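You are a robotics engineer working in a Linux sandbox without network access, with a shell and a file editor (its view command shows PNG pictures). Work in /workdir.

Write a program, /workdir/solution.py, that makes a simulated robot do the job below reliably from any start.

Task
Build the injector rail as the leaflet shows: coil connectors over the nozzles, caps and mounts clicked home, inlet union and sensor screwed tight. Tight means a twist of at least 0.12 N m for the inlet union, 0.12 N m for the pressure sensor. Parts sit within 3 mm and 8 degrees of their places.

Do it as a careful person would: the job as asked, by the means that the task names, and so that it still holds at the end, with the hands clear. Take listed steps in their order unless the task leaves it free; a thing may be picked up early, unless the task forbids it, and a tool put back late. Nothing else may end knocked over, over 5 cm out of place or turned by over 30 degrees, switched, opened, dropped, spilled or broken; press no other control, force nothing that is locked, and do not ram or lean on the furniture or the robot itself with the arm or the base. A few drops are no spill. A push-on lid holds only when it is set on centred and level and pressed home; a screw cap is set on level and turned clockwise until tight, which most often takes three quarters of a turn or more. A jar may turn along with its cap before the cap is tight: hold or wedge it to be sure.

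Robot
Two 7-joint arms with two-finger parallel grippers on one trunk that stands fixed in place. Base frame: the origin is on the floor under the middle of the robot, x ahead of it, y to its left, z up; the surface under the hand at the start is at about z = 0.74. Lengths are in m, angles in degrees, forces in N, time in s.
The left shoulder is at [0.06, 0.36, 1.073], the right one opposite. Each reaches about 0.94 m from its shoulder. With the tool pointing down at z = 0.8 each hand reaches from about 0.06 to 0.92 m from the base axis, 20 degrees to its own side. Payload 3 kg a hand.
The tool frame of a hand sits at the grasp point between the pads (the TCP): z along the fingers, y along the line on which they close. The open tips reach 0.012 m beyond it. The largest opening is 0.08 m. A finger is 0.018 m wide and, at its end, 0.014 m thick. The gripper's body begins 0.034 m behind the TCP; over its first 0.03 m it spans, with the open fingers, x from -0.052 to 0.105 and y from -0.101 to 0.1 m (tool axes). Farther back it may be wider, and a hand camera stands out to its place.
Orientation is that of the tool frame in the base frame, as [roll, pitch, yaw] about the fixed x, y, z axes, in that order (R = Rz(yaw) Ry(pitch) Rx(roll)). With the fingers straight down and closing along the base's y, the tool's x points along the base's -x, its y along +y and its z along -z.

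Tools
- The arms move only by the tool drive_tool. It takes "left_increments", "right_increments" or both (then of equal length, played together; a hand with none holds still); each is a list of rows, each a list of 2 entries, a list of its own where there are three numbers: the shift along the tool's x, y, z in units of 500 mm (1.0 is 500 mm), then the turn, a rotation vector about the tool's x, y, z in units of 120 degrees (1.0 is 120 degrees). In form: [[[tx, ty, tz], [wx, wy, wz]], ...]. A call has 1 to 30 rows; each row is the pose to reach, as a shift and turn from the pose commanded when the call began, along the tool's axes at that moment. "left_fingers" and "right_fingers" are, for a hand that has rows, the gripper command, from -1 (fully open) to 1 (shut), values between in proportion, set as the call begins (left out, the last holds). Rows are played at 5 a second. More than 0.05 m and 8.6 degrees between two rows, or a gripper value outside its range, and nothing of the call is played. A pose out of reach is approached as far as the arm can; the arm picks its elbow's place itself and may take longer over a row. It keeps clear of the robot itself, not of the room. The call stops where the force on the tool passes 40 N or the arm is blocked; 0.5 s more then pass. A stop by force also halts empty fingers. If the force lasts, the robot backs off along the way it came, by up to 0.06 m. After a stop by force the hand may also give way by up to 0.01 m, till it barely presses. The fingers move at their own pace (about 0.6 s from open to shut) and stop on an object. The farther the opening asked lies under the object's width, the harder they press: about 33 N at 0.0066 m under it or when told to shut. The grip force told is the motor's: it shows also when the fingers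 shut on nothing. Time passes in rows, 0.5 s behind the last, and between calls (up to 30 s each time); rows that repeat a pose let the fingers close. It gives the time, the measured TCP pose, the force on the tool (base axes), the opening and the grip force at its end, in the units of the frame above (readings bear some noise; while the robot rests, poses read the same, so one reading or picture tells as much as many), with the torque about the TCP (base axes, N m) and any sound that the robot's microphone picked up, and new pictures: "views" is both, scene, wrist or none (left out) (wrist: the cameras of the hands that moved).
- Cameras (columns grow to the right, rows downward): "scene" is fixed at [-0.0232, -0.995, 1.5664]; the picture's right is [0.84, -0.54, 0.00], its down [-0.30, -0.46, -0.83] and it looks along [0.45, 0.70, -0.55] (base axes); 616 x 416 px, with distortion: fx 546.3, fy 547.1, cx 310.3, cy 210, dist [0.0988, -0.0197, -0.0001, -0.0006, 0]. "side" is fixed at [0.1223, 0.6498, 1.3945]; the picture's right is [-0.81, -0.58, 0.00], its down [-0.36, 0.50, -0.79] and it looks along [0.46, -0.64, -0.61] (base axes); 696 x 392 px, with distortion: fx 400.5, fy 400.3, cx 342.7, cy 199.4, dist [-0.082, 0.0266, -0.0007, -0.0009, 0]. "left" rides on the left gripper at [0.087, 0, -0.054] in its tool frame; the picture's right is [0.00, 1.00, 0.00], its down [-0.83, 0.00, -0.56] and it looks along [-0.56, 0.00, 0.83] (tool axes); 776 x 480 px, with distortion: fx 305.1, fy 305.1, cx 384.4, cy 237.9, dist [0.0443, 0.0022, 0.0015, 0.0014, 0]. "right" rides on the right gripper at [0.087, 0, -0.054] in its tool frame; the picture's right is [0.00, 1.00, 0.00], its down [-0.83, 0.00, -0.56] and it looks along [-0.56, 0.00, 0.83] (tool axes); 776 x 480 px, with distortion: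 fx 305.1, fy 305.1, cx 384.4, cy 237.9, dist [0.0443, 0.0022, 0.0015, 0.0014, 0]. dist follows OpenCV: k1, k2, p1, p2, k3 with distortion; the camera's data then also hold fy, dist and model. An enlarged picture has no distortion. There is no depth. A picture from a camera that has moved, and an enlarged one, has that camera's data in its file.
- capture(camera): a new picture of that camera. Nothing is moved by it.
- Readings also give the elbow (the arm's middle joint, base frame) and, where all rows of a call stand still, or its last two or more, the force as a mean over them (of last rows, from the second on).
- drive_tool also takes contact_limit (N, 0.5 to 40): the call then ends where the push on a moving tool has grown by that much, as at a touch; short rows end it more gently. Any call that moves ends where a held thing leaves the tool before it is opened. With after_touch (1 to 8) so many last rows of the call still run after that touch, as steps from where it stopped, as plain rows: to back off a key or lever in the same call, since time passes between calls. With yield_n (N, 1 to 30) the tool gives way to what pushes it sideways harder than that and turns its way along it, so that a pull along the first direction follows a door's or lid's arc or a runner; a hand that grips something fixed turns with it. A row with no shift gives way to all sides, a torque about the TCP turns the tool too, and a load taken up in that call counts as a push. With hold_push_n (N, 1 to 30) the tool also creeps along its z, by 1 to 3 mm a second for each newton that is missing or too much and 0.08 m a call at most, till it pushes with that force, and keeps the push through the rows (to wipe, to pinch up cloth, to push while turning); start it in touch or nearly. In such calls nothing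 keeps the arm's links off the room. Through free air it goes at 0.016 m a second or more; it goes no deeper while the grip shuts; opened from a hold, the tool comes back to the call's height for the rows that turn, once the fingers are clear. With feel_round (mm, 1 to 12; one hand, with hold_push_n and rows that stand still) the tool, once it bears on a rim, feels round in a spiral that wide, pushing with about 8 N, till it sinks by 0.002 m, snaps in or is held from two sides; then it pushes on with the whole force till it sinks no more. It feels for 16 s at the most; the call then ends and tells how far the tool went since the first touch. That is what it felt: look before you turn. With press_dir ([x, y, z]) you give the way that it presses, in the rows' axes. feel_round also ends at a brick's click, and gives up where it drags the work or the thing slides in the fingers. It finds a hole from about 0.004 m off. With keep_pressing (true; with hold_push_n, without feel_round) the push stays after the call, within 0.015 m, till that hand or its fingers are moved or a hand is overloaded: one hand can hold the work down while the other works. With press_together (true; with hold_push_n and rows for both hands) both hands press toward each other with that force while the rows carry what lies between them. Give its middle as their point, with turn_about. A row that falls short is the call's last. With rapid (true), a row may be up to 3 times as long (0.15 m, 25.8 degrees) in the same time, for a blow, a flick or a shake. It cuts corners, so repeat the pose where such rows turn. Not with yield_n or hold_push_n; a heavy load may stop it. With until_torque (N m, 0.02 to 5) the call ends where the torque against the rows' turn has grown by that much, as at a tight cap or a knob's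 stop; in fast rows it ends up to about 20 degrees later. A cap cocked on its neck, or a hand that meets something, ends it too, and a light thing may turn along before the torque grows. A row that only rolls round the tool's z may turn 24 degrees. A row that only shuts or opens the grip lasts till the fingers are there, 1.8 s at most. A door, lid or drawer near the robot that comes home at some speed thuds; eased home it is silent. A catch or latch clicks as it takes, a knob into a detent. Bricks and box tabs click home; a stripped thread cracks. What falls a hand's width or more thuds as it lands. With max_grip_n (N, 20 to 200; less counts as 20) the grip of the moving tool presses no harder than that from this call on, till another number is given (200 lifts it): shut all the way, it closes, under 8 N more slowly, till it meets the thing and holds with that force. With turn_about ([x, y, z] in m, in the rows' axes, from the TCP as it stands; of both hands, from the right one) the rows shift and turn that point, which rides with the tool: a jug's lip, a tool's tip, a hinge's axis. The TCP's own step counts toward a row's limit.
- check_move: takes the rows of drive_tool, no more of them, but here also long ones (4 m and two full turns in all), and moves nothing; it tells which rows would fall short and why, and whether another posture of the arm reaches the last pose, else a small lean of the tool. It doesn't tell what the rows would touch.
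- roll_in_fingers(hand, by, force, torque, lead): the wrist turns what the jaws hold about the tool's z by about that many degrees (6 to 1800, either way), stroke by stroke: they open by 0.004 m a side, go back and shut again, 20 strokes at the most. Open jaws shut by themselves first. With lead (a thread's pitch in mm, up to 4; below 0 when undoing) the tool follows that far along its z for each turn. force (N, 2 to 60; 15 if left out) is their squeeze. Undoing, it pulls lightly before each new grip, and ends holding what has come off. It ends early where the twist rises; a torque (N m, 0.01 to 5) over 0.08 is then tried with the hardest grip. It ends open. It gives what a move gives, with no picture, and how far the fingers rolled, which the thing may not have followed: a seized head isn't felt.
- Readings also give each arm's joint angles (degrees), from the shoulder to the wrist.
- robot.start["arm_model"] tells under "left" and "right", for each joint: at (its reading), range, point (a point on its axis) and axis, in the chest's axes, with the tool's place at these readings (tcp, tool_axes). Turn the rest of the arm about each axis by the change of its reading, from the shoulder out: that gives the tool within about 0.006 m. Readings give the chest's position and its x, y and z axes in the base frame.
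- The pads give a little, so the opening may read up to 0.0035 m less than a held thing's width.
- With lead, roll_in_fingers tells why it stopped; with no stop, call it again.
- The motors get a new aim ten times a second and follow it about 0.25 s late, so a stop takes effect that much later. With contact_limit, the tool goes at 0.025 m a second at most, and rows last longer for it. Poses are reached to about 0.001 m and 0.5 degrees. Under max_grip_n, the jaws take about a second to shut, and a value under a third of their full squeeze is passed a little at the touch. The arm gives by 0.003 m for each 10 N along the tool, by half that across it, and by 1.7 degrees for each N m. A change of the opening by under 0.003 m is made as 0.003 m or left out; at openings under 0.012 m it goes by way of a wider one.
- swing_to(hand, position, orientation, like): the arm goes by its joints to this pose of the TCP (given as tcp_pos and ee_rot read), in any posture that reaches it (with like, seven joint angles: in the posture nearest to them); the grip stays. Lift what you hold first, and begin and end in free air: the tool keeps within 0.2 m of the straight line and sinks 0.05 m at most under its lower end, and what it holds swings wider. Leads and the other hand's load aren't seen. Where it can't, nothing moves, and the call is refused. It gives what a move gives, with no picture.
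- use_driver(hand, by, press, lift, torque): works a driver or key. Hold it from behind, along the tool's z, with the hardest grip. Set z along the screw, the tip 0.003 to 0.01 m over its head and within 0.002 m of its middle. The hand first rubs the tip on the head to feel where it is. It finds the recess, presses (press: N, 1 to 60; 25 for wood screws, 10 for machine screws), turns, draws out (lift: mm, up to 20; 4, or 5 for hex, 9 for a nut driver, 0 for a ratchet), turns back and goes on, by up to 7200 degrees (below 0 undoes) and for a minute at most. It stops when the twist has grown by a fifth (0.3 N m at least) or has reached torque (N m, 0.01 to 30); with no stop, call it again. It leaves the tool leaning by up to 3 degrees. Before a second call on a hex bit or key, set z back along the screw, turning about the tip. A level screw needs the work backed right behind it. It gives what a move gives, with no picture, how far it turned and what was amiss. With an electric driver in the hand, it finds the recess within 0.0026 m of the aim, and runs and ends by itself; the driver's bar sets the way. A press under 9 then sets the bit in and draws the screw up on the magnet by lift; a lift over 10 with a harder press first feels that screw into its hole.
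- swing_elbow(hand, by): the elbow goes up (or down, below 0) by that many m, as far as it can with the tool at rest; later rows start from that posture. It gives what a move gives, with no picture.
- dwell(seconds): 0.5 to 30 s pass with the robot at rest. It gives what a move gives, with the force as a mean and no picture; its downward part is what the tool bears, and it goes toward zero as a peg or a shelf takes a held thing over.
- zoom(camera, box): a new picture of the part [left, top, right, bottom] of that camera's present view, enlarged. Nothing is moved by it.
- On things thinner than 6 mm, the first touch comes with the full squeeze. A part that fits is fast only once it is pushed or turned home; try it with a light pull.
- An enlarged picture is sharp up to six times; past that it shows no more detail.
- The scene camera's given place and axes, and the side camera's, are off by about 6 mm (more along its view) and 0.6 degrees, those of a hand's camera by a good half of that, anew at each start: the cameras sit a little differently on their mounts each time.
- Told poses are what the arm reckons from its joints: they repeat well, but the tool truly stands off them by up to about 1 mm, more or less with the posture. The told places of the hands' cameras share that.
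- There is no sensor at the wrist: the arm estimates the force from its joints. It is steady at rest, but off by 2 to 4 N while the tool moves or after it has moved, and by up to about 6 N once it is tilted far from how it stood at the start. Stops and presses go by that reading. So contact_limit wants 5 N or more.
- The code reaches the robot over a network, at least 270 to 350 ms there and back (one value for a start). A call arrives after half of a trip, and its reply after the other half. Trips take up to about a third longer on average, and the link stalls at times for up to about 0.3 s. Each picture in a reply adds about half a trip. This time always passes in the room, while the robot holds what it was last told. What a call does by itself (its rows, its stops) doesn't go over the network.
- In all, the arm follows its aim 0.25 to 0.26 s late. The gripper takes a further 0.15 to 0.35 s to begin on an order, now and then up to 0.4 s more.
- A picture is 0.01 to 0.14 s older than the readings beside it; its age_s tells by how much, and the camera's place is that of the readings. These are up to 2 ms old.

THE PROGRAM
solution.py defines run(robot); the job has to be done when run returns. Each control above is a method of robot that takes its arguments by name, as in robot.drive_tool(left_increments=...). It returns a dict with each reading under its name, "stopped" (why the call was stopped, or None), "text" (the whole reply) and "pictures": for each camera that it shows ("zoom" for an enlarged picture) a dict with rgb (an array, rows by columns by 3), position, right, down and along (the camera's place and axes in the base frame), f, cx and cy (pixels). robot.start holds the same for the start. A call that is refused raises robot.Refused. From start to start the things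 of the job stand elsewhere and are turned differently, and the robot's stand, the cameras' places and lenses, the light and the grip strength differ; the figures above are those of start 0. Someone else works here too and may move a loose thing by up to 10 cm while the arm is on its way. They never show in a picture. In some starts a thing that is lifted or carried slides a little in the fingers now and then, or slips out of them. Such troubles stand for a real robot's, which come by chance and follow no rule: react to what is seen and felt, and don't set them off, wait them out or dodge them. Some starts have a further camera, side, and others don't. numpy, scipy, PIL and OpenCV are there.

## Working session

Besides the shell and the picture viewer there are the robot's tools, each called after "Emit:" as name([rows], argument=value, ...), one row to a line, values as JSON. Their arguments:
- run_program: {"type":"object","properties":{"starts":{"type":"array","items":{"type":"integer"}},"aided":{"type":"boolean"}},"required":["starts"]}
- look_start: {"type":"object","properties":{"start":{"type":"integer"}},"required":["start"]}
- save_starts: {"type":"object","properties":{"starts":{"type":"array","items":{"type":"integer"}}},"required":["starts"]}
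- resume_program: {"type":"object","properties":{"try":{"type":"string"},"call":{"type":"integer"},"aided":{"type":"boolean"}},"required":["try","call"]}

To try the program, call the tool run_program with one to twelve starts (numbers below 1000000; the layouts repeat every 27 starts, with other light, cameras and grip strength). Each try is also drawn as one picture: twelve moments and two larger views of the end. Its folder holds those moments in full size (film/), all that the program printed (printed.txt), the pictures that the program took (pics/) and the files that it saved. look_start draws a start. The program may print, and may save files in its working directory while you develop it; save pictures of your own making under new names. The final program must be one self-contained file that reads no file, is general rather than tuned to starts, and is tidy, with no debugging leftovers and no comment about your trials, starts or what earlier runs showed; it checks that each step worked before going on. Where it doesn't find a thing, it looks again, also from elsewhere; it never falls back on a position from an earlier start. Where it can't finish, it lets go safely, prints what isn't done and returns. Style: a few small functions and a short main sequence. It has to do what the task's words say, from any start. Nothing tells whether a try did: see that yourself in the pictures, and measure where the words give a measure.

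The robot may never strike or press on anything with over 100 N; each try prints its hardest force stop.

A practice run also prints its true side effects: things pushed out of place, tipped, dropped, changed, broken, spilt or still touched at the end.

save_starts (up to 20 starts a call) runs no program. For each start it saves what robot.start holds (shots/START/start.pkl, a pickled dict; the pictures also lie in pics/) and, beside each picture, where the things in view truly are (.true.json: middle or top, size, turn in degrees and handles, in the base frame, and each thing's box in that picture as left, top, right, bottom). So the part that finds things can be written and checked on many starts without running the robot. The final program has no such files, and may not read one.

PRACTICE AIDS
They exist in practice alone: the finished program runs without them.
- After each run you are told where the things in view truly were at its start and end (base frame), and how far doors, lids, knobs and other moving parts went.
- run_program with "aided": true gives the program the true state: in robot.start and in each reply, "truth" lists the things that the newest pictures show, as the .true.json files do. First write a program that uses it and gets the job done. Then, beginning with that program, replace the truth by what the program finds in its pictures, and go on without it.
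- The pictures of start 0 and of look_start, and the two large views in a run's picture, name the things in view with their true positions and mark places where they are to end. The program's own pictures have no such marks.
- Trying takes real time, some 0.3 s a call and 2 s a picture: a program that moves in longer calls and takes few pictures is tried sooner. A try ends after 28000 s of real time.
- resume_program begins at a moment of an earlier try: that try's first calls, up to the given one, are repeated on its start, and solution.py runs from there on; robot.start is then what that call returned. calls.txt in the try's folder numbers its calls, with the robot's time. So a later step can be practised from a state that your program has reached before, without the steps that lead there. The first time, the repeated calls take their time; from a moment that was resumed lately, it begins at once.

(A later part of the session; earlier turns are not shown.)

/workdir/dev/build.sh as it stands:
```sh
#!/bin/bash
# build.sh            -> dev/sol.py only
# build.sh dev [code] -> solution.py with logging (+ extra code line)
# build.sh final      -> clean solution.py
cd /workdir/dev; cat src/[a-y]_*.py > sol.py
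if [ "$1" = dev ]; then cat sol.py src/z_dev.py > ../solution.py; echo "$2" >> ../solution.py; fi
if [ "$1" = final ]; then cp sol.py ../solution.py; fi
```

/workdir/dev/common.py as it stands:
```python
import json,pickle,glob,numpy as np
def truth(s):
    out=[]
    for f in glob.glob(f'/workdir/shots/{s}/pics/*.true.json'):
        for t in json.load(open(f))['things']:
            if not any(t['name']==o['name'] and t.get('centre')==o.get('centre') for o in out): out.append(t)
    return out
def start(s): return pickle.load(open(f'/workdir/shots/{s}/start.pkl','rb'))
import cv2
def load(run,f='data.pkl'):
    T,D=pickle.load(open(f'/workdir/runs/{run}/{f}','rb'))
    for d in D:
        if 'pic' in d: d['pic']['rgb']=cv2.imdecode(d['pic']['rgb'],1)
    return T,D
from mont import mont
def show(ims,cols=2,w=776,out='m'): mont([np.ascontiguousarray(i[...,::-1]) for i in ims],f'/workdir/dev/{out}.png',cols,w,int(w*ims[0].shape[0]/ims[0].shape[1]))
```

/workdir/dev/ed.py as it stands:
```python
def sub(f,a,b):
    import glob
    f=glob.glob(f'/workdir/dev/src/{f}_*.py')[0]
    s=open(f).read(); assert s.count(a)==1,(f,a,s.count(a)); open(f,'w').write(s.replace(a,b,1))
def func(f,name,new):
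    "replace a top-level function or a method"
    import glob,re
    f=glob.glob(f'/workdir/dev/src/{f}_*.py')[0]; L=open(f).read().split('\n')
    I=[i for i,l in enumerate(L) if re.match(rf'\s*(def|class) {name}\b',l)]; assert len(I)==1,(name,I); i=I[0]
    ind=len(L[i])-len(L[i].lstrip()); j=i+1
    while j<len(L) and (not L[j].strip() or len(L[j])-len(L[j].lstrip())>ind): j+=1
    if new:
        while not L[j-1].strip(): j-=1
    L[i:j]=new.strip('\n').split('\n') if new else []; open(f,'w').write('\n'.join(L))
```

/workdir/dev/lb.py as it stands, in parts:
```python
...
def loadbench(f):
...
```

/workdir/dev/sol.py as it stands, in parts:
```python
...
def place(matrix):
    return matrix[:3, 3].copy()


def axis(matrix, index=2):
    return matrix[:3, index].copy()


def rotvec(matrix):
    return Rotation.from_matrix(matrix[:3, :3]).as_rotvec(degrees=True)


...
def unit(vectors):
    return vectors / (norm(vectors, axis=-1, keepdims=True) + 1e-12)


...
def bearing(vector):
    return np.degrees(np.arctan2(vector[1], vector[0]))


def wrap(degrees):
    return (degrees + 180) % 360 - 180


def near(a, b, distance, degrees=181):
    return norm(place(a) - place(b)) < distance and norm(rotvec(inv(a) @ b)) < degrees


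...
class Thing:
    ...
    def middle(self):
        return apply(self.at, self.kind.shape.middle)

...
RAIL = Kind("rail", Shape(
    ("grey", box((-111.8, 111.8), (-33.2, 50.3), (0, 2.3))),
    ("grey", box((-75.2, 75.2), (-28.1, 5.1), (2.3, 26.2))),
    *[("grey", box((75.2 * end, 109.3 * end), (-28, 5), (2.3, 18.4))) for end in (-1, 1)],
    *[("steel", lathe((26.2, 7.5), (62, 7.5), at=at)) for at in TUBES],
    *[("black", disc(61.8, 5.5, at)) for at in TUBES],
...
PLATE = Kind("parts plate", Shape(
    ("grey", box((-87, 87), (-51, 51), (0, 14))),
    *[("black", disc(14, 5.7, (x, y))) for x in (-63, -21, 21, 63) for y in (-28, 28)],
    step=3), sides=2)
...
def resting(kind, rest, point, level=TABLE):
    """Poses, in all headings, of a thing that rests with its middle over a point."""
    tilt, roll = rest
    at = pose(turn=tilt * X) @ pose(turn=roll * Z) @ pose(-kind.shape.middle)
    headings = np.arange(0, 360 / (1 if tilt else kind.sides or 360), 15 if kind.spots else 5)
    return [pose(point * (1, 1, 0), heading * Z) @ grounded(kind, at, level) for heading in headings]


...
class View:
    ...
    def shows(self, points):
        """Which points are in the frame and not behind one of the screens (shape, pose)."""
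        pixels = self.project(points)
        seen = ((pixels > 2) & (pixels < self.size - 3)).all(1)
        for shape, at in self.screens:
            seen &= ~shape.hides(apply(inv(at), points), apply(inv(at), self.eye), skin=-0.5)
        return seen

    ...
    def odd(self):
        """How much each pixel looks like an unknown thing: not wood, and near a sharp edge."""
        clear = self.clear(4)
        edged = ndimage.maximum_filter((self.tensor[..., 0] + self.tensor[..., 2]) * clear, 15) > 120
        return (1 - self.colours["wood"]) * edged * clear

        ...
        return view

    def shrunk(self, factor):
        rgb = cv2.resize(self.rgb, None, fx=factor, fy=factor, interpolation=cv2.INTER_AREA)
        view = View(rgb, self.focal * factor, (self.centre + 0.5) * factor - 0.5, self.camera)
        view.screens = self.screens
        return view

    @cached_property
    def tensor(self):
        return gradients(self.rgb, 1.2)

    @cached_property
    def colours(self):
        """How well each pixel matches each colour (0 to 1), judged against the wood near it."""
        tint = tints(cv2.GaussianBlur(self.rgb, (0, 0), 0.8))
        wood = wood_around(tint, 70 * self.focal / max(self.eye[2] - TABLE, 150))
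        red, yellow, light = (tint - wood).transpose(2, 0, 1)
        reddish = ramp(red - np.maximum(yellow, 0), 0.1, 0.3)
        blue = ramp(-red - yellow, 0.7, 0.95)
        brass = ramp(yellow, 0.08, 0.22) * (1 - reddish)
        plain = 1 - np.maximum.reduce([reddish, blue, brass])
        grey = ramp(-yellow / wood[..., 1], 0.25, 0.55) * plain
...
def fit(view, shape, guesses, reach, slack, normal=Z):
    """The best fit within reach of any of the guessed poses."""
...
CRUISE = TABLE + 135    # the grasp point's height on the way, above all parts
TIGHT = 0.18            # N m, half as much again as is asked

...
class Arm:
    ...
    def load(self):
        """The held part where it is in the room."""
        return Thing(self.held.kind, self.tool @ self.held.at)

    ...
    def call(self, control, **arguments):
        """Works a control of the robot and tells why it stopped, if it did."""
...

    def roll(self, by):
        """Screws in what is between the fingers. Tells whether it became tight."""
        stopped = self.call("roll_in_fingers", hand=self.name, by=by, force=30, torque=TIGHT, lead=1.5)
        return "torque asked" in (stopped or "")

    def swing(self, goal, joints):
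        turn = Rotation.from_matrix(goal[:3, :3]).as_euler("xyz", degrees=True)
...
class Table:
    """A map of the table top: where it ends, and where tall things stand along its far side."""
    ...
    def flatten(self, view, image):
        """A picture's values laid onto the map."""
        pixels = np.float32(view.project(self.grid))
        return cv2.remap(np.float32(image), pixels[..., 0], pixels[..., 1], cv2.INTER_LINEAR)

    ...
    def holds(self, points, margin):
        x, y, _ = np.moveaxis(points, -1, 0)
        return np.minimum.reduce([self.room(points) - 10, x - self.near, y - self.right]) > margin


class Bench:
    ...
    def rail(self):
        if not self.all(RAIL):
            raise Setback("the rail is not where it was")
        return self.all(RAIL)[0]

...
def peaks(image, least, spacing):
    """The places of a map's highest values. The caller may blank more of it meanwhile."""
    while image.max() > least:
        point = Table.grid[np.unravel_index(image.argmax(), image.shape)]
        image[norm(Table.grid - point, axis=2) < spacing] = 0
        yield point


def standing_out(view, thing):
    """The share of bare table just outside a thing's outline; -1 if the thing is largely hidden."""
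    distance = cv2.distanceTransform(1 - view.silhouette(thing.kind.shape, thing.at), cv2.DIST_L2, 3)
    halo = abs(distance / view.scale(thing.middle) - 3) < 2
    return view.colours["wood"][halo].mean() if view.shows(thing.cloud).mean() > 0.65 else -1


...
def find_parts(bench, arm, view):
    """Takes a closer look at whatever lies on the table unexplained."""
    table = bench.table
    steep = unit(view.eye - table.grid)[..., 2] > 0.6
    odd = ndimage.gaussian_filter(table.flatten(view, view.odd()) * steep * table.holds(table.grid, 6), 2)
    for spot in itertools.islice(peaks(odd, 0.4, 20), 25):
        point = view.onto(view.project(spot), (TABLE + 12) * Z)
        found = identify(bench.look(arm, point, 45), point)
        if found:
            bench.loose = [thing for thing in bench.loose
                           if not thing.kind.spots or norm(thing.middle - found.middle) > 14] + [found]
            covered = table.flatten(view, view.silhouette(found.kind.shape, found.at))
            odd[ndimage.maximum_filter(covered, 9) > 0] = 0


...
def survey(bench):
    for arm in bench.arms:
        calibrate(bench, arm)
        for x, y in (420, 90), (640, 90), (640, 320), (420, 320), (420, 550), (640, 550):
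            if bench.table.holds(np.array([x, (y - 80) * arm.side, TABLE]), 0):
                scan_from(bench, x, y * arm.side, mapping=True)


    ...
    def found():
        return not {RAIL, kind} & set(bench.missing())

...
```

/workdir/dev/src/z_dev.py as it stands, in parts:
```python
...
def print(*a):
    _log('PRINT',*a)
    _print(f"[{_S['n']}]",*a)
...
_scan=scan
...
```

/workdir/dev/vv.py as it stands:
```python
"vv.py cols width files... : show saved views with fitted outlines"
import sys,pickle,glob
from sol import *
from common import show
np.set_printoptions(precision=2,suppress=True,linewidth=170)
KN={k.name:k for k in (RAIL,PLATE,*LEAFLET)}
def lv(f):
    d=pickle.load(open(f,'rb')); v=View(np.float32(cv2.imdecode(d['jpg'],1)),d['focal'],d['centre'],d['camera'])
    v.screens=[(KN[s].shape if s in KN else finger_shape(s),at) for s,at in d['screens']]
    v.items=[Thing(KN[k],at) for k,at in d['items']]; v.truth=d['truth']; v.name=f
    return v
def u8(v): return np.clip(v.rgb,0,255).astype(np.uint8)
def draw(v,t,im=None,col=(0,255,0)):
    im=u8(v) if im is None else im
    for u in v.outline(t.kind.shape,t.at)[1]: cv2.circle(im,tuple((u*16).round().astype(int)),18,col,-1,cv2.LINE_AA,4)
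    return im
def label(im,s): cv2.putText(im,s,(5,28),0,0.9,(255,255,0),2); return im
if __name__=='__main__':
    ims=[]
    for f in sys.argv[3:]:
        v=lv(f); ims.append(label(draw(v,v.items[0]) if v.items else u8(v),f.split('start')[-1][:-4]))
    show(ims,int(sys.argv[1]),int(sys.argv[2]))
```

```bash
cd /workdir/dev; grep -h "roll_in" ../runs/025_start10/log.txt | sed 's/.*op//' | cut -c1-220; cat > t.py <<'E'
from ed import *
func('d','roll','''
    def roll(self, by):
        """Screws in what is between the fingers. Tells whether it became tight."""
        stopped = self.call("roll_in_fingers", hand=self.name, by=by, force=30, torque=TIGHT + 0.015, lead=1.5) or ""
        return "torque asked" in stopped or any(float(twist) >= TIGHT for twist in re.findall(r"([\\d.]+) N m", stopped))
''')
sub('d','TIGHT = 0.18            # N m, half as much again as is asked','TIGHT = 0.15            # N m, a quarter more than the job asks for')
E
python t.py
dev=.; ./lg 021_start14 0 266 "fit |<" | awk '/SCAN/{if(n)print "   identify calls",n,"found",f; n=0;f=0; print; next} /identify/{n++; if($0!~/None/)f++; next} {print}' | cut -c1-150 | head -60
```

```text
ped: the twist at the wrist rose to the torque asked for']
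ped: the twist at the wrist rose to the torque asked for']
ped: the twist at the wrist rose to the torque asked for']
 34.9 0.1 [ 24.  27.  11. 133. -14.  21. -21.] ['fingers rolled: 30.0', 'strokes: 1']
[6 7s] SCAN left [419.8 89.8 230.4] y-0 p-0
[26 7s] missing ['rubber mount', 'plunger', 'coil', 'cap'] large ['parts plate@[1097. 176.5 7.8] t0 h90', 'rail@[720.9 10. 31.2] t0 h-95'] table 328 -
   identify calls 19 found 8
[27 61s] SCAN left [640.2 90. 229.7] y0 p0
[53 61s] missing ['rubber mount', 'plunger', 'coil', 'cap'] large ['parts plate@[1097. 176.5 7.8] t0 h90', 'rail@[720.9 10. 31.2] t0 h-95'] table 328 
   identify calls 25 found 5
[54 96s] SCAN left [639.3 320.3 230.3] y-0 p0
[58 96s] missing ['rubber mount', 'plunger', 'cap'] large ['parts plate@[1097. 176.5 7.8] t0 h90', 'rail@[720.9 10. 31.2] t0 h-95'] table 328 -382 654
   identify calls 3 found 1
[59 106s] SCAN left [419.4 320.1 229.6] y-0 p0
[68 106s] missing ['rubber mount', 'plunger', 'cap'] large ['parts plate@[1097. 176.5 7.8] t0 h90', 'rail@[720.9 10. 31.2] t0 h-95'] table 328 -382 65
   identify calls 8 found 0
[69 121s] SCAN left [419.5 526. 230.1] y-0 p0
[73 121s] missing ['rubber mount', 'plunger', 'cap'] large ['parts plate@[1097. 176.5 7.8] t0 h90', 'rail@[720.9 10. 31.2] t0 h-95'] table 328 -382 65
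   identify calls 3 found 0
[74 129s] SCAN left [640.4 525.9 230. ] y-0 p0
[79 129s] missing ['rubber mount', 'plunger', 'cap'] large ['parts plate@[1097. 176.5 7.8] t0 h90', 'rail@[720.9 10. 31.2] t0 h-95'] table 328 -382 65
   identify calls 4 found 0
[85 142s] SCAN right [420.2 -89.8 230.2] y0 p-0
[111 142s] missing ['plunger', 'cap'] large ['parts plate@[1097. 176.5 7.8] t0 h90', 'rail@[720.9 10. 31.2] t0 h-95'] table 328 -474 656 [910 702 702 
   identify calls 25 found 1
[112 173s] SCAN right [640.3 -90. 230.1] y0 p-0
[138 173s] missing ['plunger', 'cap'] large ['parts plate@[1097. 176.5 7.8] t0 h90', 'rail@[720.9 10. 31.2] t0 h-95'] table 328 -460 656 [702 702 702 
   identify calls 25 found 0
[139 203s] SCAN right [ 641. -319.4 230.5] y0 p-0
[159 203s] missing ['plunger', 'cap'] large ['parts plate@[1097. 176.5 7.8] t0 h90', 'rail@[720.9 10. 31.2] t0 h-95'] table 328 -538 656 [886 916 702 
   identify calls 19 found 1
[160 226s] SCAN right [ 420.4 -319.3 229.4] y0 p-0
[186 226s] missing ['plunger', 'cap'] large ['parts plate@[1097. 176.5 7.8] t0 h90', 'rail@[720.9 10. 31.2] t0 h-95'] table 328 -538 656 [886 916 702 
   identify calls 25 found 0
[187 256s] SCAN right [ 421.1 -407.5 230.2] y0 p-0
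[207 256s] missing ['plunger', 'cap'] large ['parts plate@[1097. 176.5 7.8] t0 h90', 'rail@[720.9 10. 31.2] t0 h-95'] table 328 -538 656 [916 916 702 
   identify calls 19 found 0
[208 280s] SCAN right [ 639.7 -408.2 229.8] y0 p-0
[227 280s] missing ['plunger', 'cap'] large ['parts plate@[1097. 176.5 7.8] t0 h90', 'rail@[720.9 10. 31.2] t0 h-95'] table 328 -538 656 [916 916 702 
[227 280s] SURVEYED 17 missing ['plunger', 'cap'] real 787
[227 280s] DRAW_RAIL_NEAR [720.9 10. 0.2] y-107 p0 left [717.5 106.6 19.2] y-95 p12 43.01
[237 323s] PICK rubber mount@[496.6 86.7 18.4] t0 h0 left [496.6 86.7 29.1] y-105 p0 29.96
[239 328s] PRINT Setback: the rubber mount is not where it was.
[239 328s] LOOK_ROUND rubber mount
   identify calls 19 found 0
[239 328s] SCAN left [495.9 86.8 134.7] y-104 p-0
[242 328s] missing ['plunger'] large ['parts plate@[1097. 176.5 7.8] t0 h90', 'rail@[721.7 9.9 31.6] t0 h-107'] table 328 -538 656 [916 916 702 702 91
[242 328s] PICK rubber mount@[ 627.7 -408.1 9.8] t90 h68 right [ 616.8 -403.8 14.4] y-22 p0 30.00
[249 351s] HAND_OVER right rubber mount(-62, 35.6)
[258 371s] INSERT left rubber mount(-62, 35.6)
```

```bash
cd /workdir/dev; for r in ../runs/021_*; do echo -n "$r "; grep -h " missing .*large" $r/log.txt | sed -n '1p;$p' | sed 's/.*large//; s/table.*//' | tr -s ' ' | tr '\n' ' '; grep SURVEYED $r/log.txt | cut -c1-70; done | cut -c13-; grep -h "identify.*mount@.* t0" ../runs/021_*/log.txt | tr -s ' ' | cut -c1-170 | head; ls ../runs/021_start14/*scan* | head -3;  python vv.py 2 776 ../runs/021_start14/v0007_scan.pkl ../runs/021_start14/v0140_scan.pkl $(ls ../runs/021_start11/*scan* | sed -n '1p;2p')
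```

```text
start1  ['rail@[ 548.1 -138.1 31.2] t0 h-155']   ['rail@[ 548.1 -140.9 30.2] t0 h-154', 'parts plate@[ 625.5 -382.4 7.6] t0 h90']  [60 154s] SURVEYED 18 missing [] real 484
start10  ['parts plate@[ 572.8 -182. 7.3] t0 h90', 'rail@[437.9 139.1 31. ] t0 h-59']   ['parts plate@[ 572.8 -182. 7.3] t0 h90', 'rail@[437.9 139.1 31. ] t0 h-59']  [82 135s] SURVEYED 18 missing [] real 429
start11  ['rail@[559. -55.2 30.2] t0 h3']   ['rail@[556.3 -52.8 31.3] t0 h1', 'parts plate@[887.5 177.4 7. ] t0 h89']  [188 238s] SURVEYED 17 missing ['plunger'] real 690
start12  ['parts plate@[ 675.3 -235.1 7.6] t0 h90', 'rail@[526.9 -33.7 31.1] t0 h79']   ['parts plate@[ 675.3 -235.1 7.6] t0 h90', 'rail@[526.9 -33.7 31.1] t0 h79']  [54 102s] SURVEYED 18 missing [] real 325
start13  ['parts plate@[ 574.5 -232.6 7.5] t0 h90', 'rail@[618.8 57.2 31.7] t0 h-92']   ['parts plate@[ 574.5 -232.6 7.5] t0 h90', 'rail@[615. 57.4 30.8] t0 h-93']  [66 125s] SURVEYED 18 missing [] real 405
start14  ['parts plate@[1097. 176.5 7.8] t0 h90', 'rail@[720.9 10. 31.2] t0 h-95']   ['parts plate@[1097. 176.5 7.8] t0 h90', 'rail@[724.2 9.5 31. ] t0 h-107']  [227 280s] SURVEYED 17 missing ['plunger', 'cap'] real 787
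start15  ['parts plate@[ 575.7 -332.9 7.5] t0 h90', 'rail@[648. -98.6 30.8] t0 h22']   ['parts plate@[ 575.7 -332.9 7.5] t0 h90', 'rail@[ 617.6 -100.6 30.3] t0 h42']  [56 107s] SURVEYED 18 missing [] real 352
start211  ['parts plate@[ 574.4 -332.7 7.5] t0 h90', 'rail@[ 637.8 -104.1 31.2] t0 h95']   ['parts plate@[ 574.4 -332.7 7.5] t0 h90', 'rail@[ 637.8 -104.1 31.2] t0 h95']  [196 222s] SURVEYED 18 missing [] real 682
start6  ['parts plate@[ 622.2 -181. 6.9] t0 h90', 'rail@[660.2 91.1 31. ] t0 h-90']   ['parts plate@[ 622.2 -181. 6.9] t0 h90', 'rail@[663.1 87.8 30.6] t0 h-90']  [53 96s] SURVEYED 18 missing [] real 323
start7  ['parts plate@[ 574.1 -183.8 7.8] t0 h90', 'rail@[445.2 63.4 30.9] t0 h44']   ['parts plate@[ 574.1 -183.8 7.8] t0 h90', 'rail@[440.5 60.4 30.9] t0 h45']  [67 125s] SURVEYED 18 missing [] real 424
start8  ['parts plate@[ 571.4 -132.9 6.9] t0 h90', 'rail@[590.4 112.3 30.9] t0 h-88']   ['parts plate@[ 571.4 -132.9 6.9] t0 h90', 'rail@[593.6 113.1 30.7] t0 h-88']  [77 133s] SURVEYED 18 missing [] real 442
start9  ['parts plate@[ 673.1 -283.5 7.5] t0 h90', 'rail@[768.3 -16.2 31.3] t0 h25']   ['parts plate@[ 673.1 -283.5 7.5] t0 h90', 'rail@[696.8 -15.9 30.5] t0 h48']  [67 135s] SURVEYED 18 missing [] real 440
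[22 7s] identify [493.1 107.1 12. ] -> rubber mount@[496.6 86.7 18.4] t0 h0 0.78 [(0.58, 'cap'), (0.54, 'rubber mount')]
[585 1058s] identify [798.8 343.2 12. ] -> rubber mount@[797.3 327.3 18.4] t0 h-1 0.79 [(0.73, 'cap'), (0.7, 'cap')]
[819 1393s] identify [509.3 112.8 12. ] -> rubber mount@[510.6 91.8 18.3] t0 h0 0.79 [(0.7, 'cap'), (0.65, 'cap')]
../runs/021_start14/v0007_scan.pkl
../runs/021_start14/v0028_scan.pkl
../runs/021_start14/v0055_scan.pkl
```

View /workdir/dev/m.png

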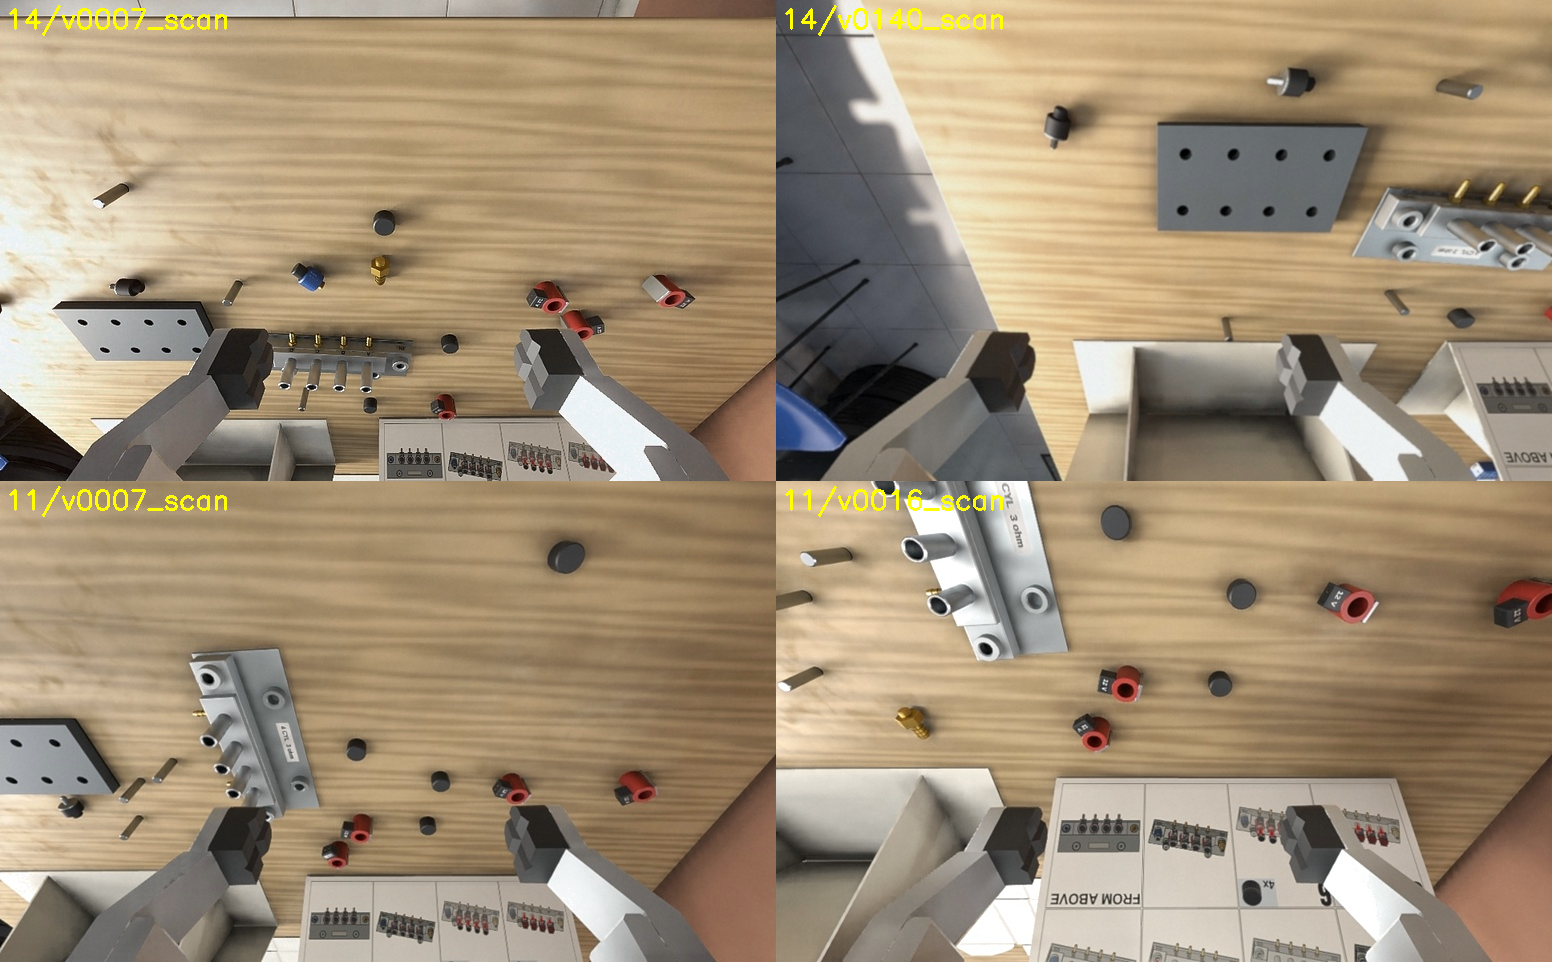

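```bash
cd /workdir/dev; cat > t.py <<'E'
from lb import *
from multiprocessing import Pool
def one(r):
    out=[]; T=Table()
    b=loadbench(r+'/survey.pkl')
    for f in sorted(glob.glob(r+'/*_scan.pkl'))[:10]:
        v=lv(f); v.screens=v.screens[:1]
        wood, clear = v.colours["wood"], v.clear()
        filled = ndimage.uniform_filter(T.flatten(v, (1 - wood) * clear), 35)
        bare = ndimage.uniform_filter(T.flatten(v, wood * clear), 130)
        pts=list(itertools.islice(peaks((filled > 0.8) * (filled + bare), 1.2, 70), 6))
        for kind in (PLATE,RAIL):
            seen=[]
            for p in pts:
                s,at=fit(v,kind.shape,resting(kind,(0,0),p),70,(2,2,.7,.2,.2,2)); t=Thing(kind,at)
                if s>0.45 and v.shows(t.cloud).mean()>.6 and not any(norm(t.middle-m)<5 for m in seen):
                    seen.append(t.middle)
                    ok=(kind is RAIL and near(at,b.rail.at,8,4)) or (kind is PLATE and 500<t.middle[0]<750 and t.middle[1]<-100 and abs(wrap(2*bearing(axis(at,0))-180))<4)
                    out.append((kind.name,ok,round(s,2),round(standing_out(v,t),2),f.split('start')[1][:-9],t.middle[:2].round()))
    return out
if __name__=='__main__':
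    R=sum(Pool(2).map(one,sorted(glob.glob('../runs/021_*'))),[])
    for k in ('parts plate','rail'):
        print(k,'true',[(float(r[2]),round(float(r[3]),2)) for r in sorted(R,key=lambda r:r[2]) if r[0]==k and r[1]])
        for r in R:
            if r[0]==k and not r[1]: print('  ',*r[2:])
E
OMP_NUM_THREADS=1 timeout 570 python t.py
```

```text
(no output)
```

```bash
cd /workdir/dev; cp t.py tlarge.py; sed -i 's/\[:10\]/[:9]/; s/from multiprocessing import Pool/from multiprocessing import Pool; cv2.setNumThreads(0)/' tlarge.py; (OMP_NUM_THREADS=1 OPENBLAS_NUM_THREADS=1 nohup python tlarge.py > tlarge.txt 2>&1 &) ; ./lg 021_start211 0 196 "fit |<" | awk '/SCAN/{if(n)print "   identify calls",n,"found",f; n=0;f=0; print; next} /identify/{n++; if($0!~/None/)f++; next}' | cut -c1-150 | paste - - | head -60; sleep 20; ps aux | grep tlarge | head
```

```text
[6 7s] SCAN left [420.1 89.9 229.9] y0 p0	   identify calls 10 found 10
[18 47s] SCAN left [640.2 90.4 230.1] y0 p-0	   identify calls 3 found 3
[23 55s] SCAN left [640.1 318.7 230.4] y0 p0	[25 59s] SCAN left [420.4 320.2 229.7] y0 p0
[27 61s] SCAN left [419.6 428.5 229.9] y-0 p0	[29 64s] SCAN left [640. 428.1 230.1] y0 p-0
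[36 72s] SCAN right [419.9 -90.3 230.3] y0 p0	   identify calls 25 found 2
[63 104s] SCAN right [640.2 -90.2 229.7] y0 p-0	   identify calls 25 found 0
[90 133s] SCAN right [ 640.2 -317.5 229.6] y0 p-0	   identify calls 24 found 1
[116 161s] SCAN right [ 419.5 -319.6 229.9] y0 p0	   identify calls 25 found 0
[143 190s] SCAN right [ 419.5 -412.3 229.7] y0 p-0	   identify calls 25 found 0
[170 222s] SCAN right [ 640.5 -426.3 229.9] y0 p-0	
agent     6171  0.0  0.0   4320  2640 ?        S    09:43   0:00 grep tlarge
```

```bash
cd /workdir/dev; cat > t.py <<'E'
from lb import *
ims=[]
for f in ('v0037_scan','v0091_scan'):
    v=lv(f'../runs/021_start211/{f}.pkl'); im=u8(v); sc=v.screens; v.screens=[]
    b=loadbench('../runs/021_start211/survey.pkl')
    for t in b.loose: draw(v,t,im)
    v.screens=sc
    ims+=[im,np.dstack([v.odd()*255]*3).astype(np.uint8)]
show(ims,2,776)
d=pickle.load(open('../runs/021_start211/survey.pkl','rb'))
for m,g,_ in d['arms']: print(place(m),rotvec(m),g)
E
python t.py;  ./lg 021_start211 91 116 | grep identify | cut -c1-130 | head -12
```

```text
[ 86.25  -0.82 -52.05] [-27.05 -26.86  87.24] [1.02 1.   1.05]
[ 85.78  -1.49 -59.51] [-27.03 -26.96  87.08] [1.01 1.   1.05]
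[92 133s] identify [ 724.6 -419.7 12. ] -> None None [(0.45, 'plunger'), (0.31, 'plunger')]
[93 133s] identify [ 722.7 -438.8 12. ] -> None None [(0.43, 'plunger'), (0.37, 'plunger')]
[94 133s] identify [ 611.5 -482.9 12. ] -> None None [(0.49, 'plunger'), (0.32, 'plunger')]
[95 133s] identify [ 594.3 -469.5 12. ] -> None None [(0.43, 'plunger'), (0.37, 'plunger')]
[96 133s] identify [ 594.3 -446.5 12. ] -> None None [(0.43, 'plunger'), (0.4, 'plunger')]
[97 133s] identify [ 644.1 -482.9 12. ] -> None None [(0.33, 'plunger'), (0.19, 'plunger')]
[98 133s] identify [ 613.4 -463.7 12. ] -> None None [(0.43, 'plunger'), (0.35, 'plunger')]
[99 133s] identify [ 646. -431.2 12. ] -> None None [(0.44, 'plunger'), (0.3, 'plunger')]
[100 133s] identify [ 555.9 -479.1 12. ] -> None None [(0.47, 'plunger'), (0.41, 'plunger')]
[101 133s] identify [ 646. -412. 12.] -> None None [(0.46, 'plunger'), (0.33, 'plunger')]
[102 133s] identify [ 646. -450.3 12. ] -> None None [(0.42, 'plunger'), (0.26, 'plunger')]
[103 133s] identify [ 684.4 -465.7 12. ] -> None None [(0.45, 'plunger'), (0.3, 'plunger')]
```

View /workdir/dev/m.png

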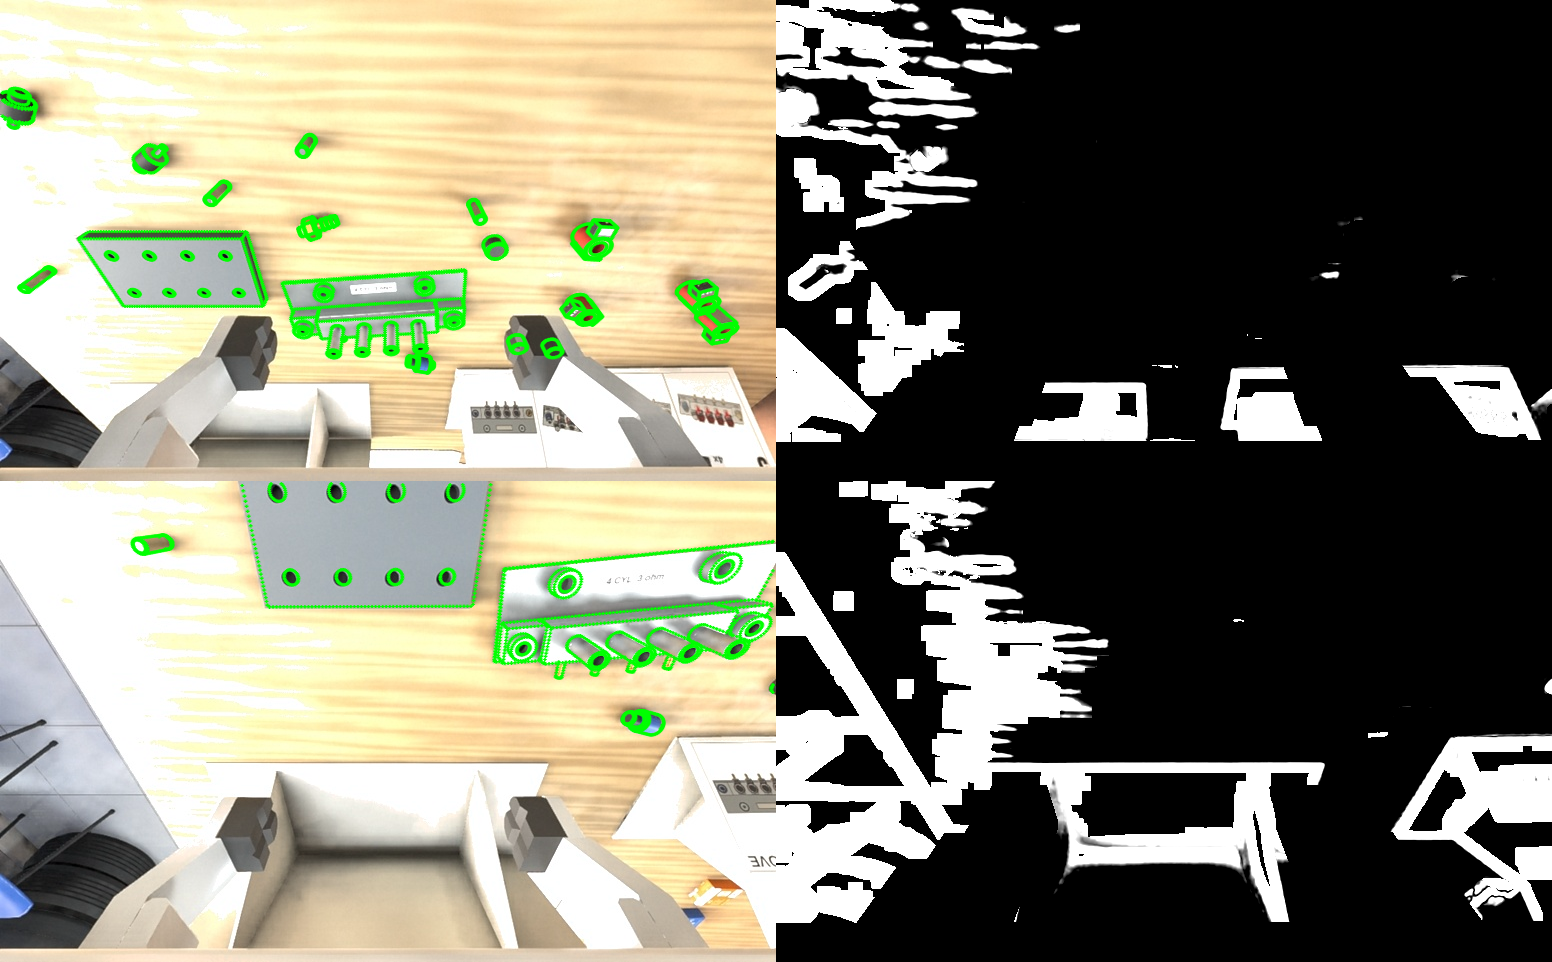

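```bash
cd /workdir/dev; cat > t2.py <<'E'
from ed import *
sub('c','''        return (1 - self.colours["wood"]) * edged * clear''','''        return (1 - self.bare) * edged * clear''')
sub('c','''    @cached_property
    def colours(self):''','''    @cached_property
    def bare(self):
        """How much each pixel looks like the table: its wood, or glare on it."""
        return np.maximum(self.colours["wood"], self.rgb.min(2) > 235)

    @cached_property
    def colours(self):''')
sub('c','not wood, and near a sharp edge','not bare table, and near a sharp edge')
sub('e','''return view.colours["wood"][halo].mean()''','''return view.bare[halo].mean()''')
sub('e','''            bench.loose = [thing for thing in bench.loose
                           if not thing.kind.spots or norm(thing.middle - found.middle) > 14] + [found]
''','''            rivals = [thing for thing in bench.loose if thing.kind.spots and norm(thing.middle - found.middle) < 14]
            bench.loose = [thing for thing in bench.loose if thing not in rivals]
            bench.loose.append(max(found, *rivals, found, key=lambda thing: thing.score))
''')
sub('e','max(found, *rivals, found, key','max([found, *rivals], key')
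E
python t2.py; ./build.sh; python t.py; cat tlarge.txt
```

```text
[ 86.25  -0.82 -52.05] [-27.05 -26.86  87.24] [1.02 1.   1.05]
[ 85.78  -1.49 -59.51] [-27.03 -26.96  87.08] [1.01 1.   1.05]
```

View /workdir/dev/m.png

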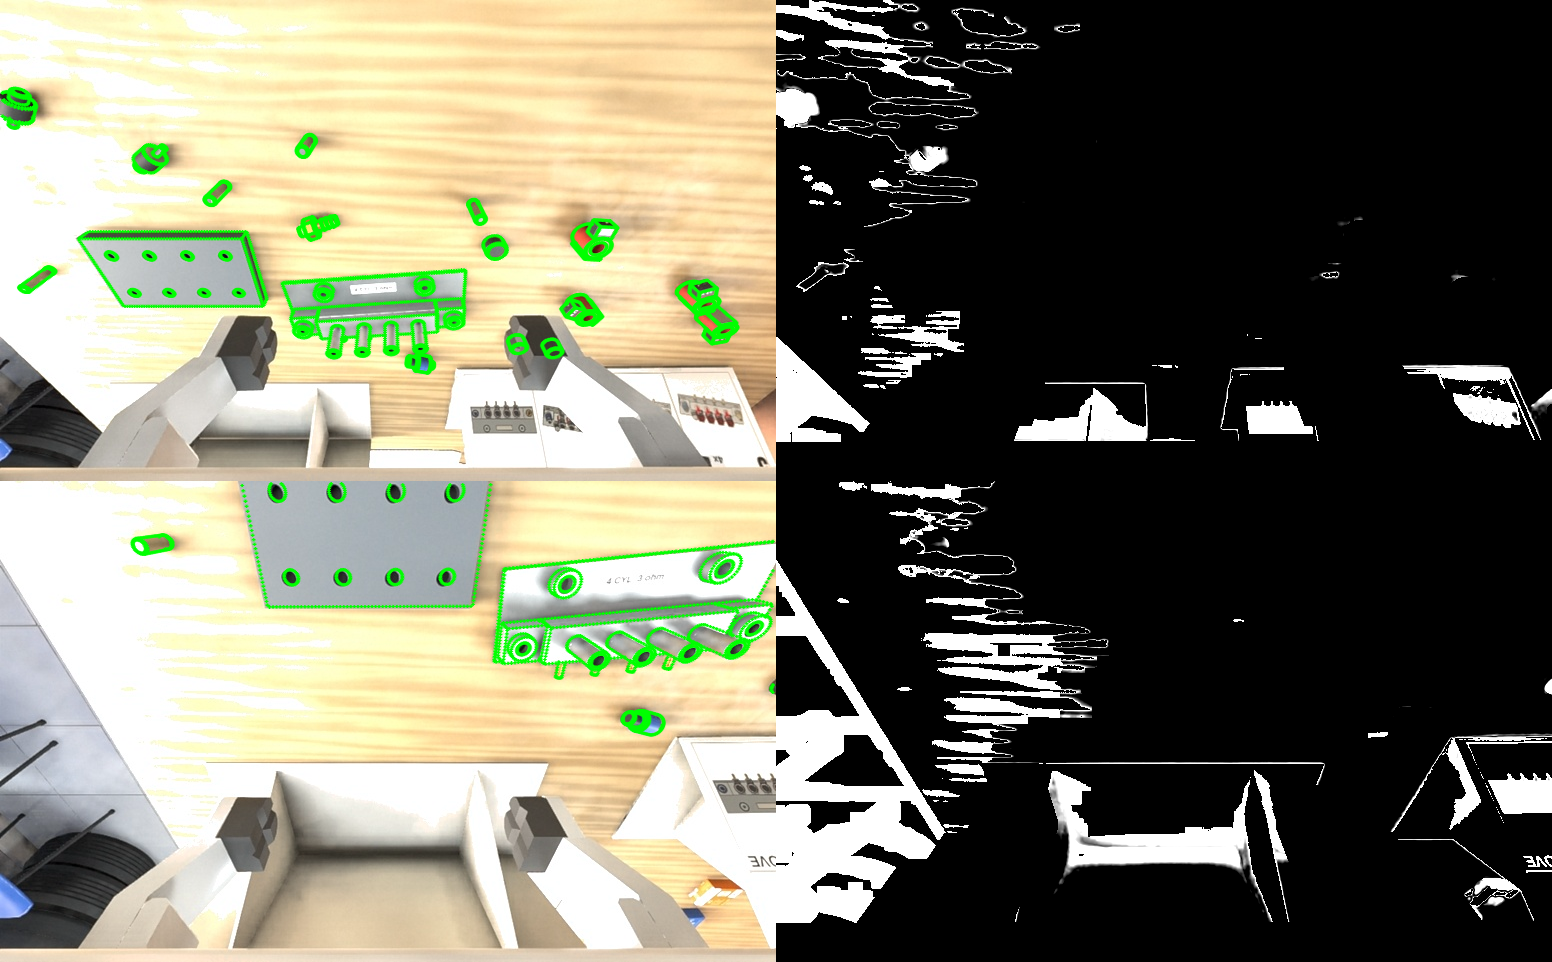

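```bash
cd /workdir/dev; sed -i 's/self.rgb.min(2) > 235)/self.rgb[..., 1] > 235)/' src/c_vision.py; ./build.sh; cat > t2.py <<'E'
from lb import *
for s in (211,9,1):
  b=loadbench(f'../runs/021_start{s}/survey.pkl'); T=b.table; o=[]
  for f in sorted(glob.glob(f'../runs/021_start{s}/*_scan.pkl'))[:12]:
    v=lv(f); steep = unit(v.eye - T.grid)[..., 2] > 0.6
    odd = ndimage.gaussian_filter(T.flatten(v, v.odd()) * steep * T.holds(T.grid, 6), 2)
    o.append(len(list(peaks(odd,.4,20))))
  print(s,o,T.right,T.left,T.far[(T.ys>T.right+30)&(T.ys<T.left-30)][::25])
E
python t2.py; for x in "7 404 412" "13 314 322" "15 315 323"; do set -- $x; ./lg 021_start$1 $2 $3 | head -12 | cut -c1-170; done; cat tlarge.txt
```

```text
211 [26, 15, 4, 0, 0, 0, 5, 0, 0, 0, 0, 0] -622 558 [702 702 810 810 810 810 810 812 814 814 998 998 816 774 774 772 772 772 768 768 768 912 998]
9 [15, 21, 5, 1, 1, 2, 2, 8, 3, 0, 0, 0] -586 606 [916 916 916 916 916 916 916 916 916 916 920 920 920 920 922 926 926 926 928 930 938 998 998]
1 [9, 21, 0, 0, 0, 0, 6, 6, 5, 0, 0, 0] -686 510 [864 864 864 864 864 862 862 864 866 866 866 866 836 836 842 852 864 876 886 896 998 998 998]
[404 1023s] identify [456. 465.6 8.2] -> cap@[456. 466. 8.3] t0 h0 0.95 [(0.7, 'cap'), (0.57, 'cap')]
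[407 1033s] < drive_tool left [455.8 466.5 17.5] F [1.1, 2.3, -1.3] op 0.0 []
[408 1035s] PRINT Setback: the left hand did not get hold of the cap.
[408 1035s] LOOK_ROUND cap
[409 1038s] SCAN left [455.6 465.9 135.3] y-89 p0
[411 1038s] identify [366.2 466. 12. ] -> cap@[359.7 455.4 8.1] t0 h-1 1.02 [(0.77, 'cap'), (0.63, 'cap')]
[411 1038s] missing [] large ['parts plate@[ 574.1 -183.8 7.8] t0 h90', 'rail@[440.5 60.4 30.9] t0 h45'] table 316 -490 708 [816 816 816 816 816 816 768 770 774 780 784 9
[411 1038s] PICK cap@[742.5 62.7 8.2] t0 h-1 left [742.5 62.7 17.2] y-1 p0 31.58
[314 1001s] identify [606.5 267.7 14.7] -> coil@[605.8 266.5 13.9] t0 h-145 0.96 [(0.72, 'coil'), (0.62, 'coil')]
[317 1013s] < drive_tool left [604.9 266.8 26.9] F [-1.9, 0.4, 0.8] op 0.0 []
[318 1015s] PRINT Setback: the left hand did not get hold of the coil.
[318 1015s] LOOK_ROUND coil
[319 1017s] SCAN left [604.9 266.4 135.1] y-144 p-0
[321 1017s] identify [603.2 200. 12. ] -> coil@[612.5 201. 14.4] t0 h-133 0.86 [(0.71, 'coil'), (0.62, 'coil')]
[321 1017s] missing [] large ['parts plate@[ 574.5 -232.6 7.5] t0 h90', 'rail@[615. 57.4 30.8] t0 h-93'] table 310 -538 656 [818 818 816 816 816 816 770 770 778 784 986 9
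[321 1017s] PICK coil@[490.4 52.9 14.2] t0 h-32 left [490. 52.3 26.2] y-32 p0 48.71
[315 873s] identify [462.3 65.4 14.1] -> coil@[462.4 65.9 13.9] t0 h127 0.99 [(0.67, 'coil'), (0.6, 'coil')]
[318 884s] < drive_tool right [463.2 66.6 26.8] F [0.8, -0.7, 0.0] op 0.0 []
[319 885s] PRINT Setback: the right hand did not get hold of the coil.
[319 885s] LOOK_ROUND coil
[320 888s] SCAN right [463.6 66.7 134.6] y127 p-0
[322 888s] identify [519.7 153.3 12. ] -> coil@[522.3 144.6 13.7] t0 h130 0.96 [(0.65, 'coil'), (0.59, 'coil')]
[322 888s] missing [] large ['parts plate@[ 575.7 -332.9 7.5] t0 h90', 'rail@[ 617.6 -100.6 30.3] t0 h42'] table 318 -638 558 [816 816 816 816 816 816 814 822 834 848 998
[322 888s] PICK coil@[522.3 144.6 13.7] t0 h130 left [522.8 145. 25.7] y-50 p0 48.73
```

```bash
cd /workdir/dev; for i in $(seq 56); do pgrep -f tlarge.py >/dev/null || break; sleep 10; done; cat tlarge.txt | cut -c1-1100 | head -50
```

```text
(no output)
```

```bash
cd /workdir/dev; for r in ../runs/017_* ../runs/021_*; do grep -h -E "slipped|PICK|SET_DOWN" $r/log.txt | grep -B1 -A2 slipped | tr -s ' ' | cut -c1-100 | sed "s/^/${r##*start} /"; done | head -70; grep -h "check_grip" ../runs/021_*/log.txt | tr -d '[]' | awk '{d=sqrt($6^2+$7^2+$8^2); r=sqrt($9^2+$10^2+$11^2); if(d>2||r>5)print}' | tr -s ' ' | head -30
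```

```text
3 [395 1105s] PICK coil@[616.4 303.2 15. ] t0 h106 left [617. 303.4 27. ] y-74 p0 48.71
3 [403 1132s] PRINT Setback: the coil slipped out of the left hand.
3 [409 1140s] PICK coil@[816.4 156.5 14.4] t0 h117 left [816.4 156.5 26.4] y27 p12 36.01
3 [416 1165s] SET_DOWN left
5 [317 815s] PICK coil@[603.7 350.1 14.5] t0 h7 left [603.8 349.5 26.5] y7 p0 48.79
5 [324 840s] PRINT Setback: the coil slipped out of the left hand.
5 [326 840s] PICK coil@[605.5 221.4 14.3] t0 h-70 left [605. 221.2 26.3] y-70 p0 48.74
5 [345 891s] PICK coil@[626.6 155.4 12.2] t91 h-98 left [627.9 160.2 15.8] y-105 p12 38.34
5 --
5 [363 953s] SET_DOWN left
5 [367 965s] PRINT Setback: the coil slipped out of the left hand.
5 [373 974s] PICK coil@[496.2 -11.7 14.1] t0 h141 left [496.6 -11.2 26.1] y-39 p0 48.73
5 [392 1021s] PICK cap@[641.4 270.1 8.2] t0 h-2 left [641.4 270.1 17.2] y-17 p0 31.96
1 [149 366s] PICK inlet union@[455.5 -39.8 10.7] t90 h91 right [445.5 -39.8 13.9] y0 p0 29.94
1 [166 411s] PRINT Setback: the inlet union slipped out of the left hand.
1 [168 411s] PICK inlet union@[482.6 -65.5 10.1] t100 h-29 left [486.3 -56.5 13.9] y-113 p0 29.95
1 [198 559s] PICK pressure sensor@[714.3 -81.4 11.3] t90 h17 right [709.6 -82.9 14.4] y-163 p0 49.01
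15 [65 133s] PICK rubber mount@[ 475.6 -231.7 9.8] t90 h169 right [ 473.4 -243.3 14.4] y79 p0 30.00
15 [71 149s] PRINT Setback: the rubber mount slipped out of the right hand.
15 [74 150s] PICK rubber mount@[ 470. -242.7 9.4] t90 h166 right [ 467.1 -254.1 14. ] y76 p0 30.00
15 [105 231s] PICK rubber mount@[ 700.9 -282.6 9.7] t90 h21 right [ 696.7 -271.6 14.3] y-69 p0 30.00
15 [140 306s] PICK inlet union@[655.9 56.3 10.4] t100 h31 left [650. 64.2 14. ] y-53 p0 29.94
15 [157 352s] PRINT Setback: the inlet union slipped out of the right hand.
15 [159 352s] PICK inlet union@[509.7 -94.6 10.5] t101 h-170 right [508.3 -89.9 14.1] y106 p0 30.00
15 [165 372s] SET_DOWN right
6 [314 822s] PICK coil@[806.6 436. 13.7] t0 h-44 left [806.2 435.6 25.7] y-44 p0 48.75
6 [321 843s] PRINT Setback: the coil slipped out of the left hand.
6 [325 843s] PICK coil@[598.5 271.2 14.6] t0 h119 left [599.1 271.6 26.6] y-61 p0 48.71
6 [344 893s] PICK coil@[868.1 366.1 12.2] t90 h-89 left [863.1 365. 17.1] y3 p25 50.54
6 --
6 [398 1031s] PICK cap@[561.1 115.9 8.2] t0 h1 left [561.1 115.9 17.2] y-29 p0 31.95
6 [404 1049s] PRINT Setback: the cap slipped out of the left hand.
6 [408 1051s] PICK cap@[753.7 311.7 8.2] t0 h1 left [753.7 311.7 17.2] y-29 p0 31.96
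6 [428 1097s] PICK cap@[557. 116.9 8.2] t0 h-2 left [557. 116.9 17.2] y-32 p0 31.96
9 [67 135s] PICK plunger@[615.5 -75.7 17.3] t0 h-2 right [615.5 -75.7 31.3] y13 p0 19.98
9 [73 159s] PRINT Setback: the plunger slipped out of the right hand.
9 [79 161s] PICK plunger@[617.2 -39.8 4.9] t90 h178 right [612.2 -39.7 14.3] y-2 p0 44.01
9 [85 194s] SET_DOWN right
9 --
9 [265 788s] PICK plunger@[ 449.9 -250.2 17.1] t0 h-1 right [ 449.9 -250.2 31.1] y74 p0 19.66
9 [272 807s] PRINT Setback: the plunger slipped out of the right hand.
9 [274 807s] PICK plunger@[ 512. -151.1 4.6] t90 h-151 right [ 516.3 -159. 14. ] y119 p0 19.90
9 [302 865s] PICK plunger@[474.2 3.5 4.9] t90 h-135 right [480.5 -2.8 14.3] y135 p0 19.90
304 855s fit check_grip 0.61 -0.2 -0. 4.6 -0.3 0.2 0. 
306 858s fit check_grip 0.75 1.6 -0.1 3. -0.2 -1.6 0. 
260 890s fit check_grip 0.65 2.3 -0.4 0.1 0.6 2.2 -0.1
124 280s fit check_grip 0.68 8.9 -0. 2.1 -0.3 -1. -0. 
126 283s fit check_grip 0.68 8.6 -0.1 2.3 -0.4 -0.8 0. 
217 606s fit check_grip 0.76 0.7 0. 8.6 0.2 -1. 0. 
219 609s fit check_grip 0.72 -0. -0. 9.2 0.2 -0.2 0. 
302 787s fit check_grip 0.71 1.5 -0.5 -1.4 0. 0.8 -0.6
```

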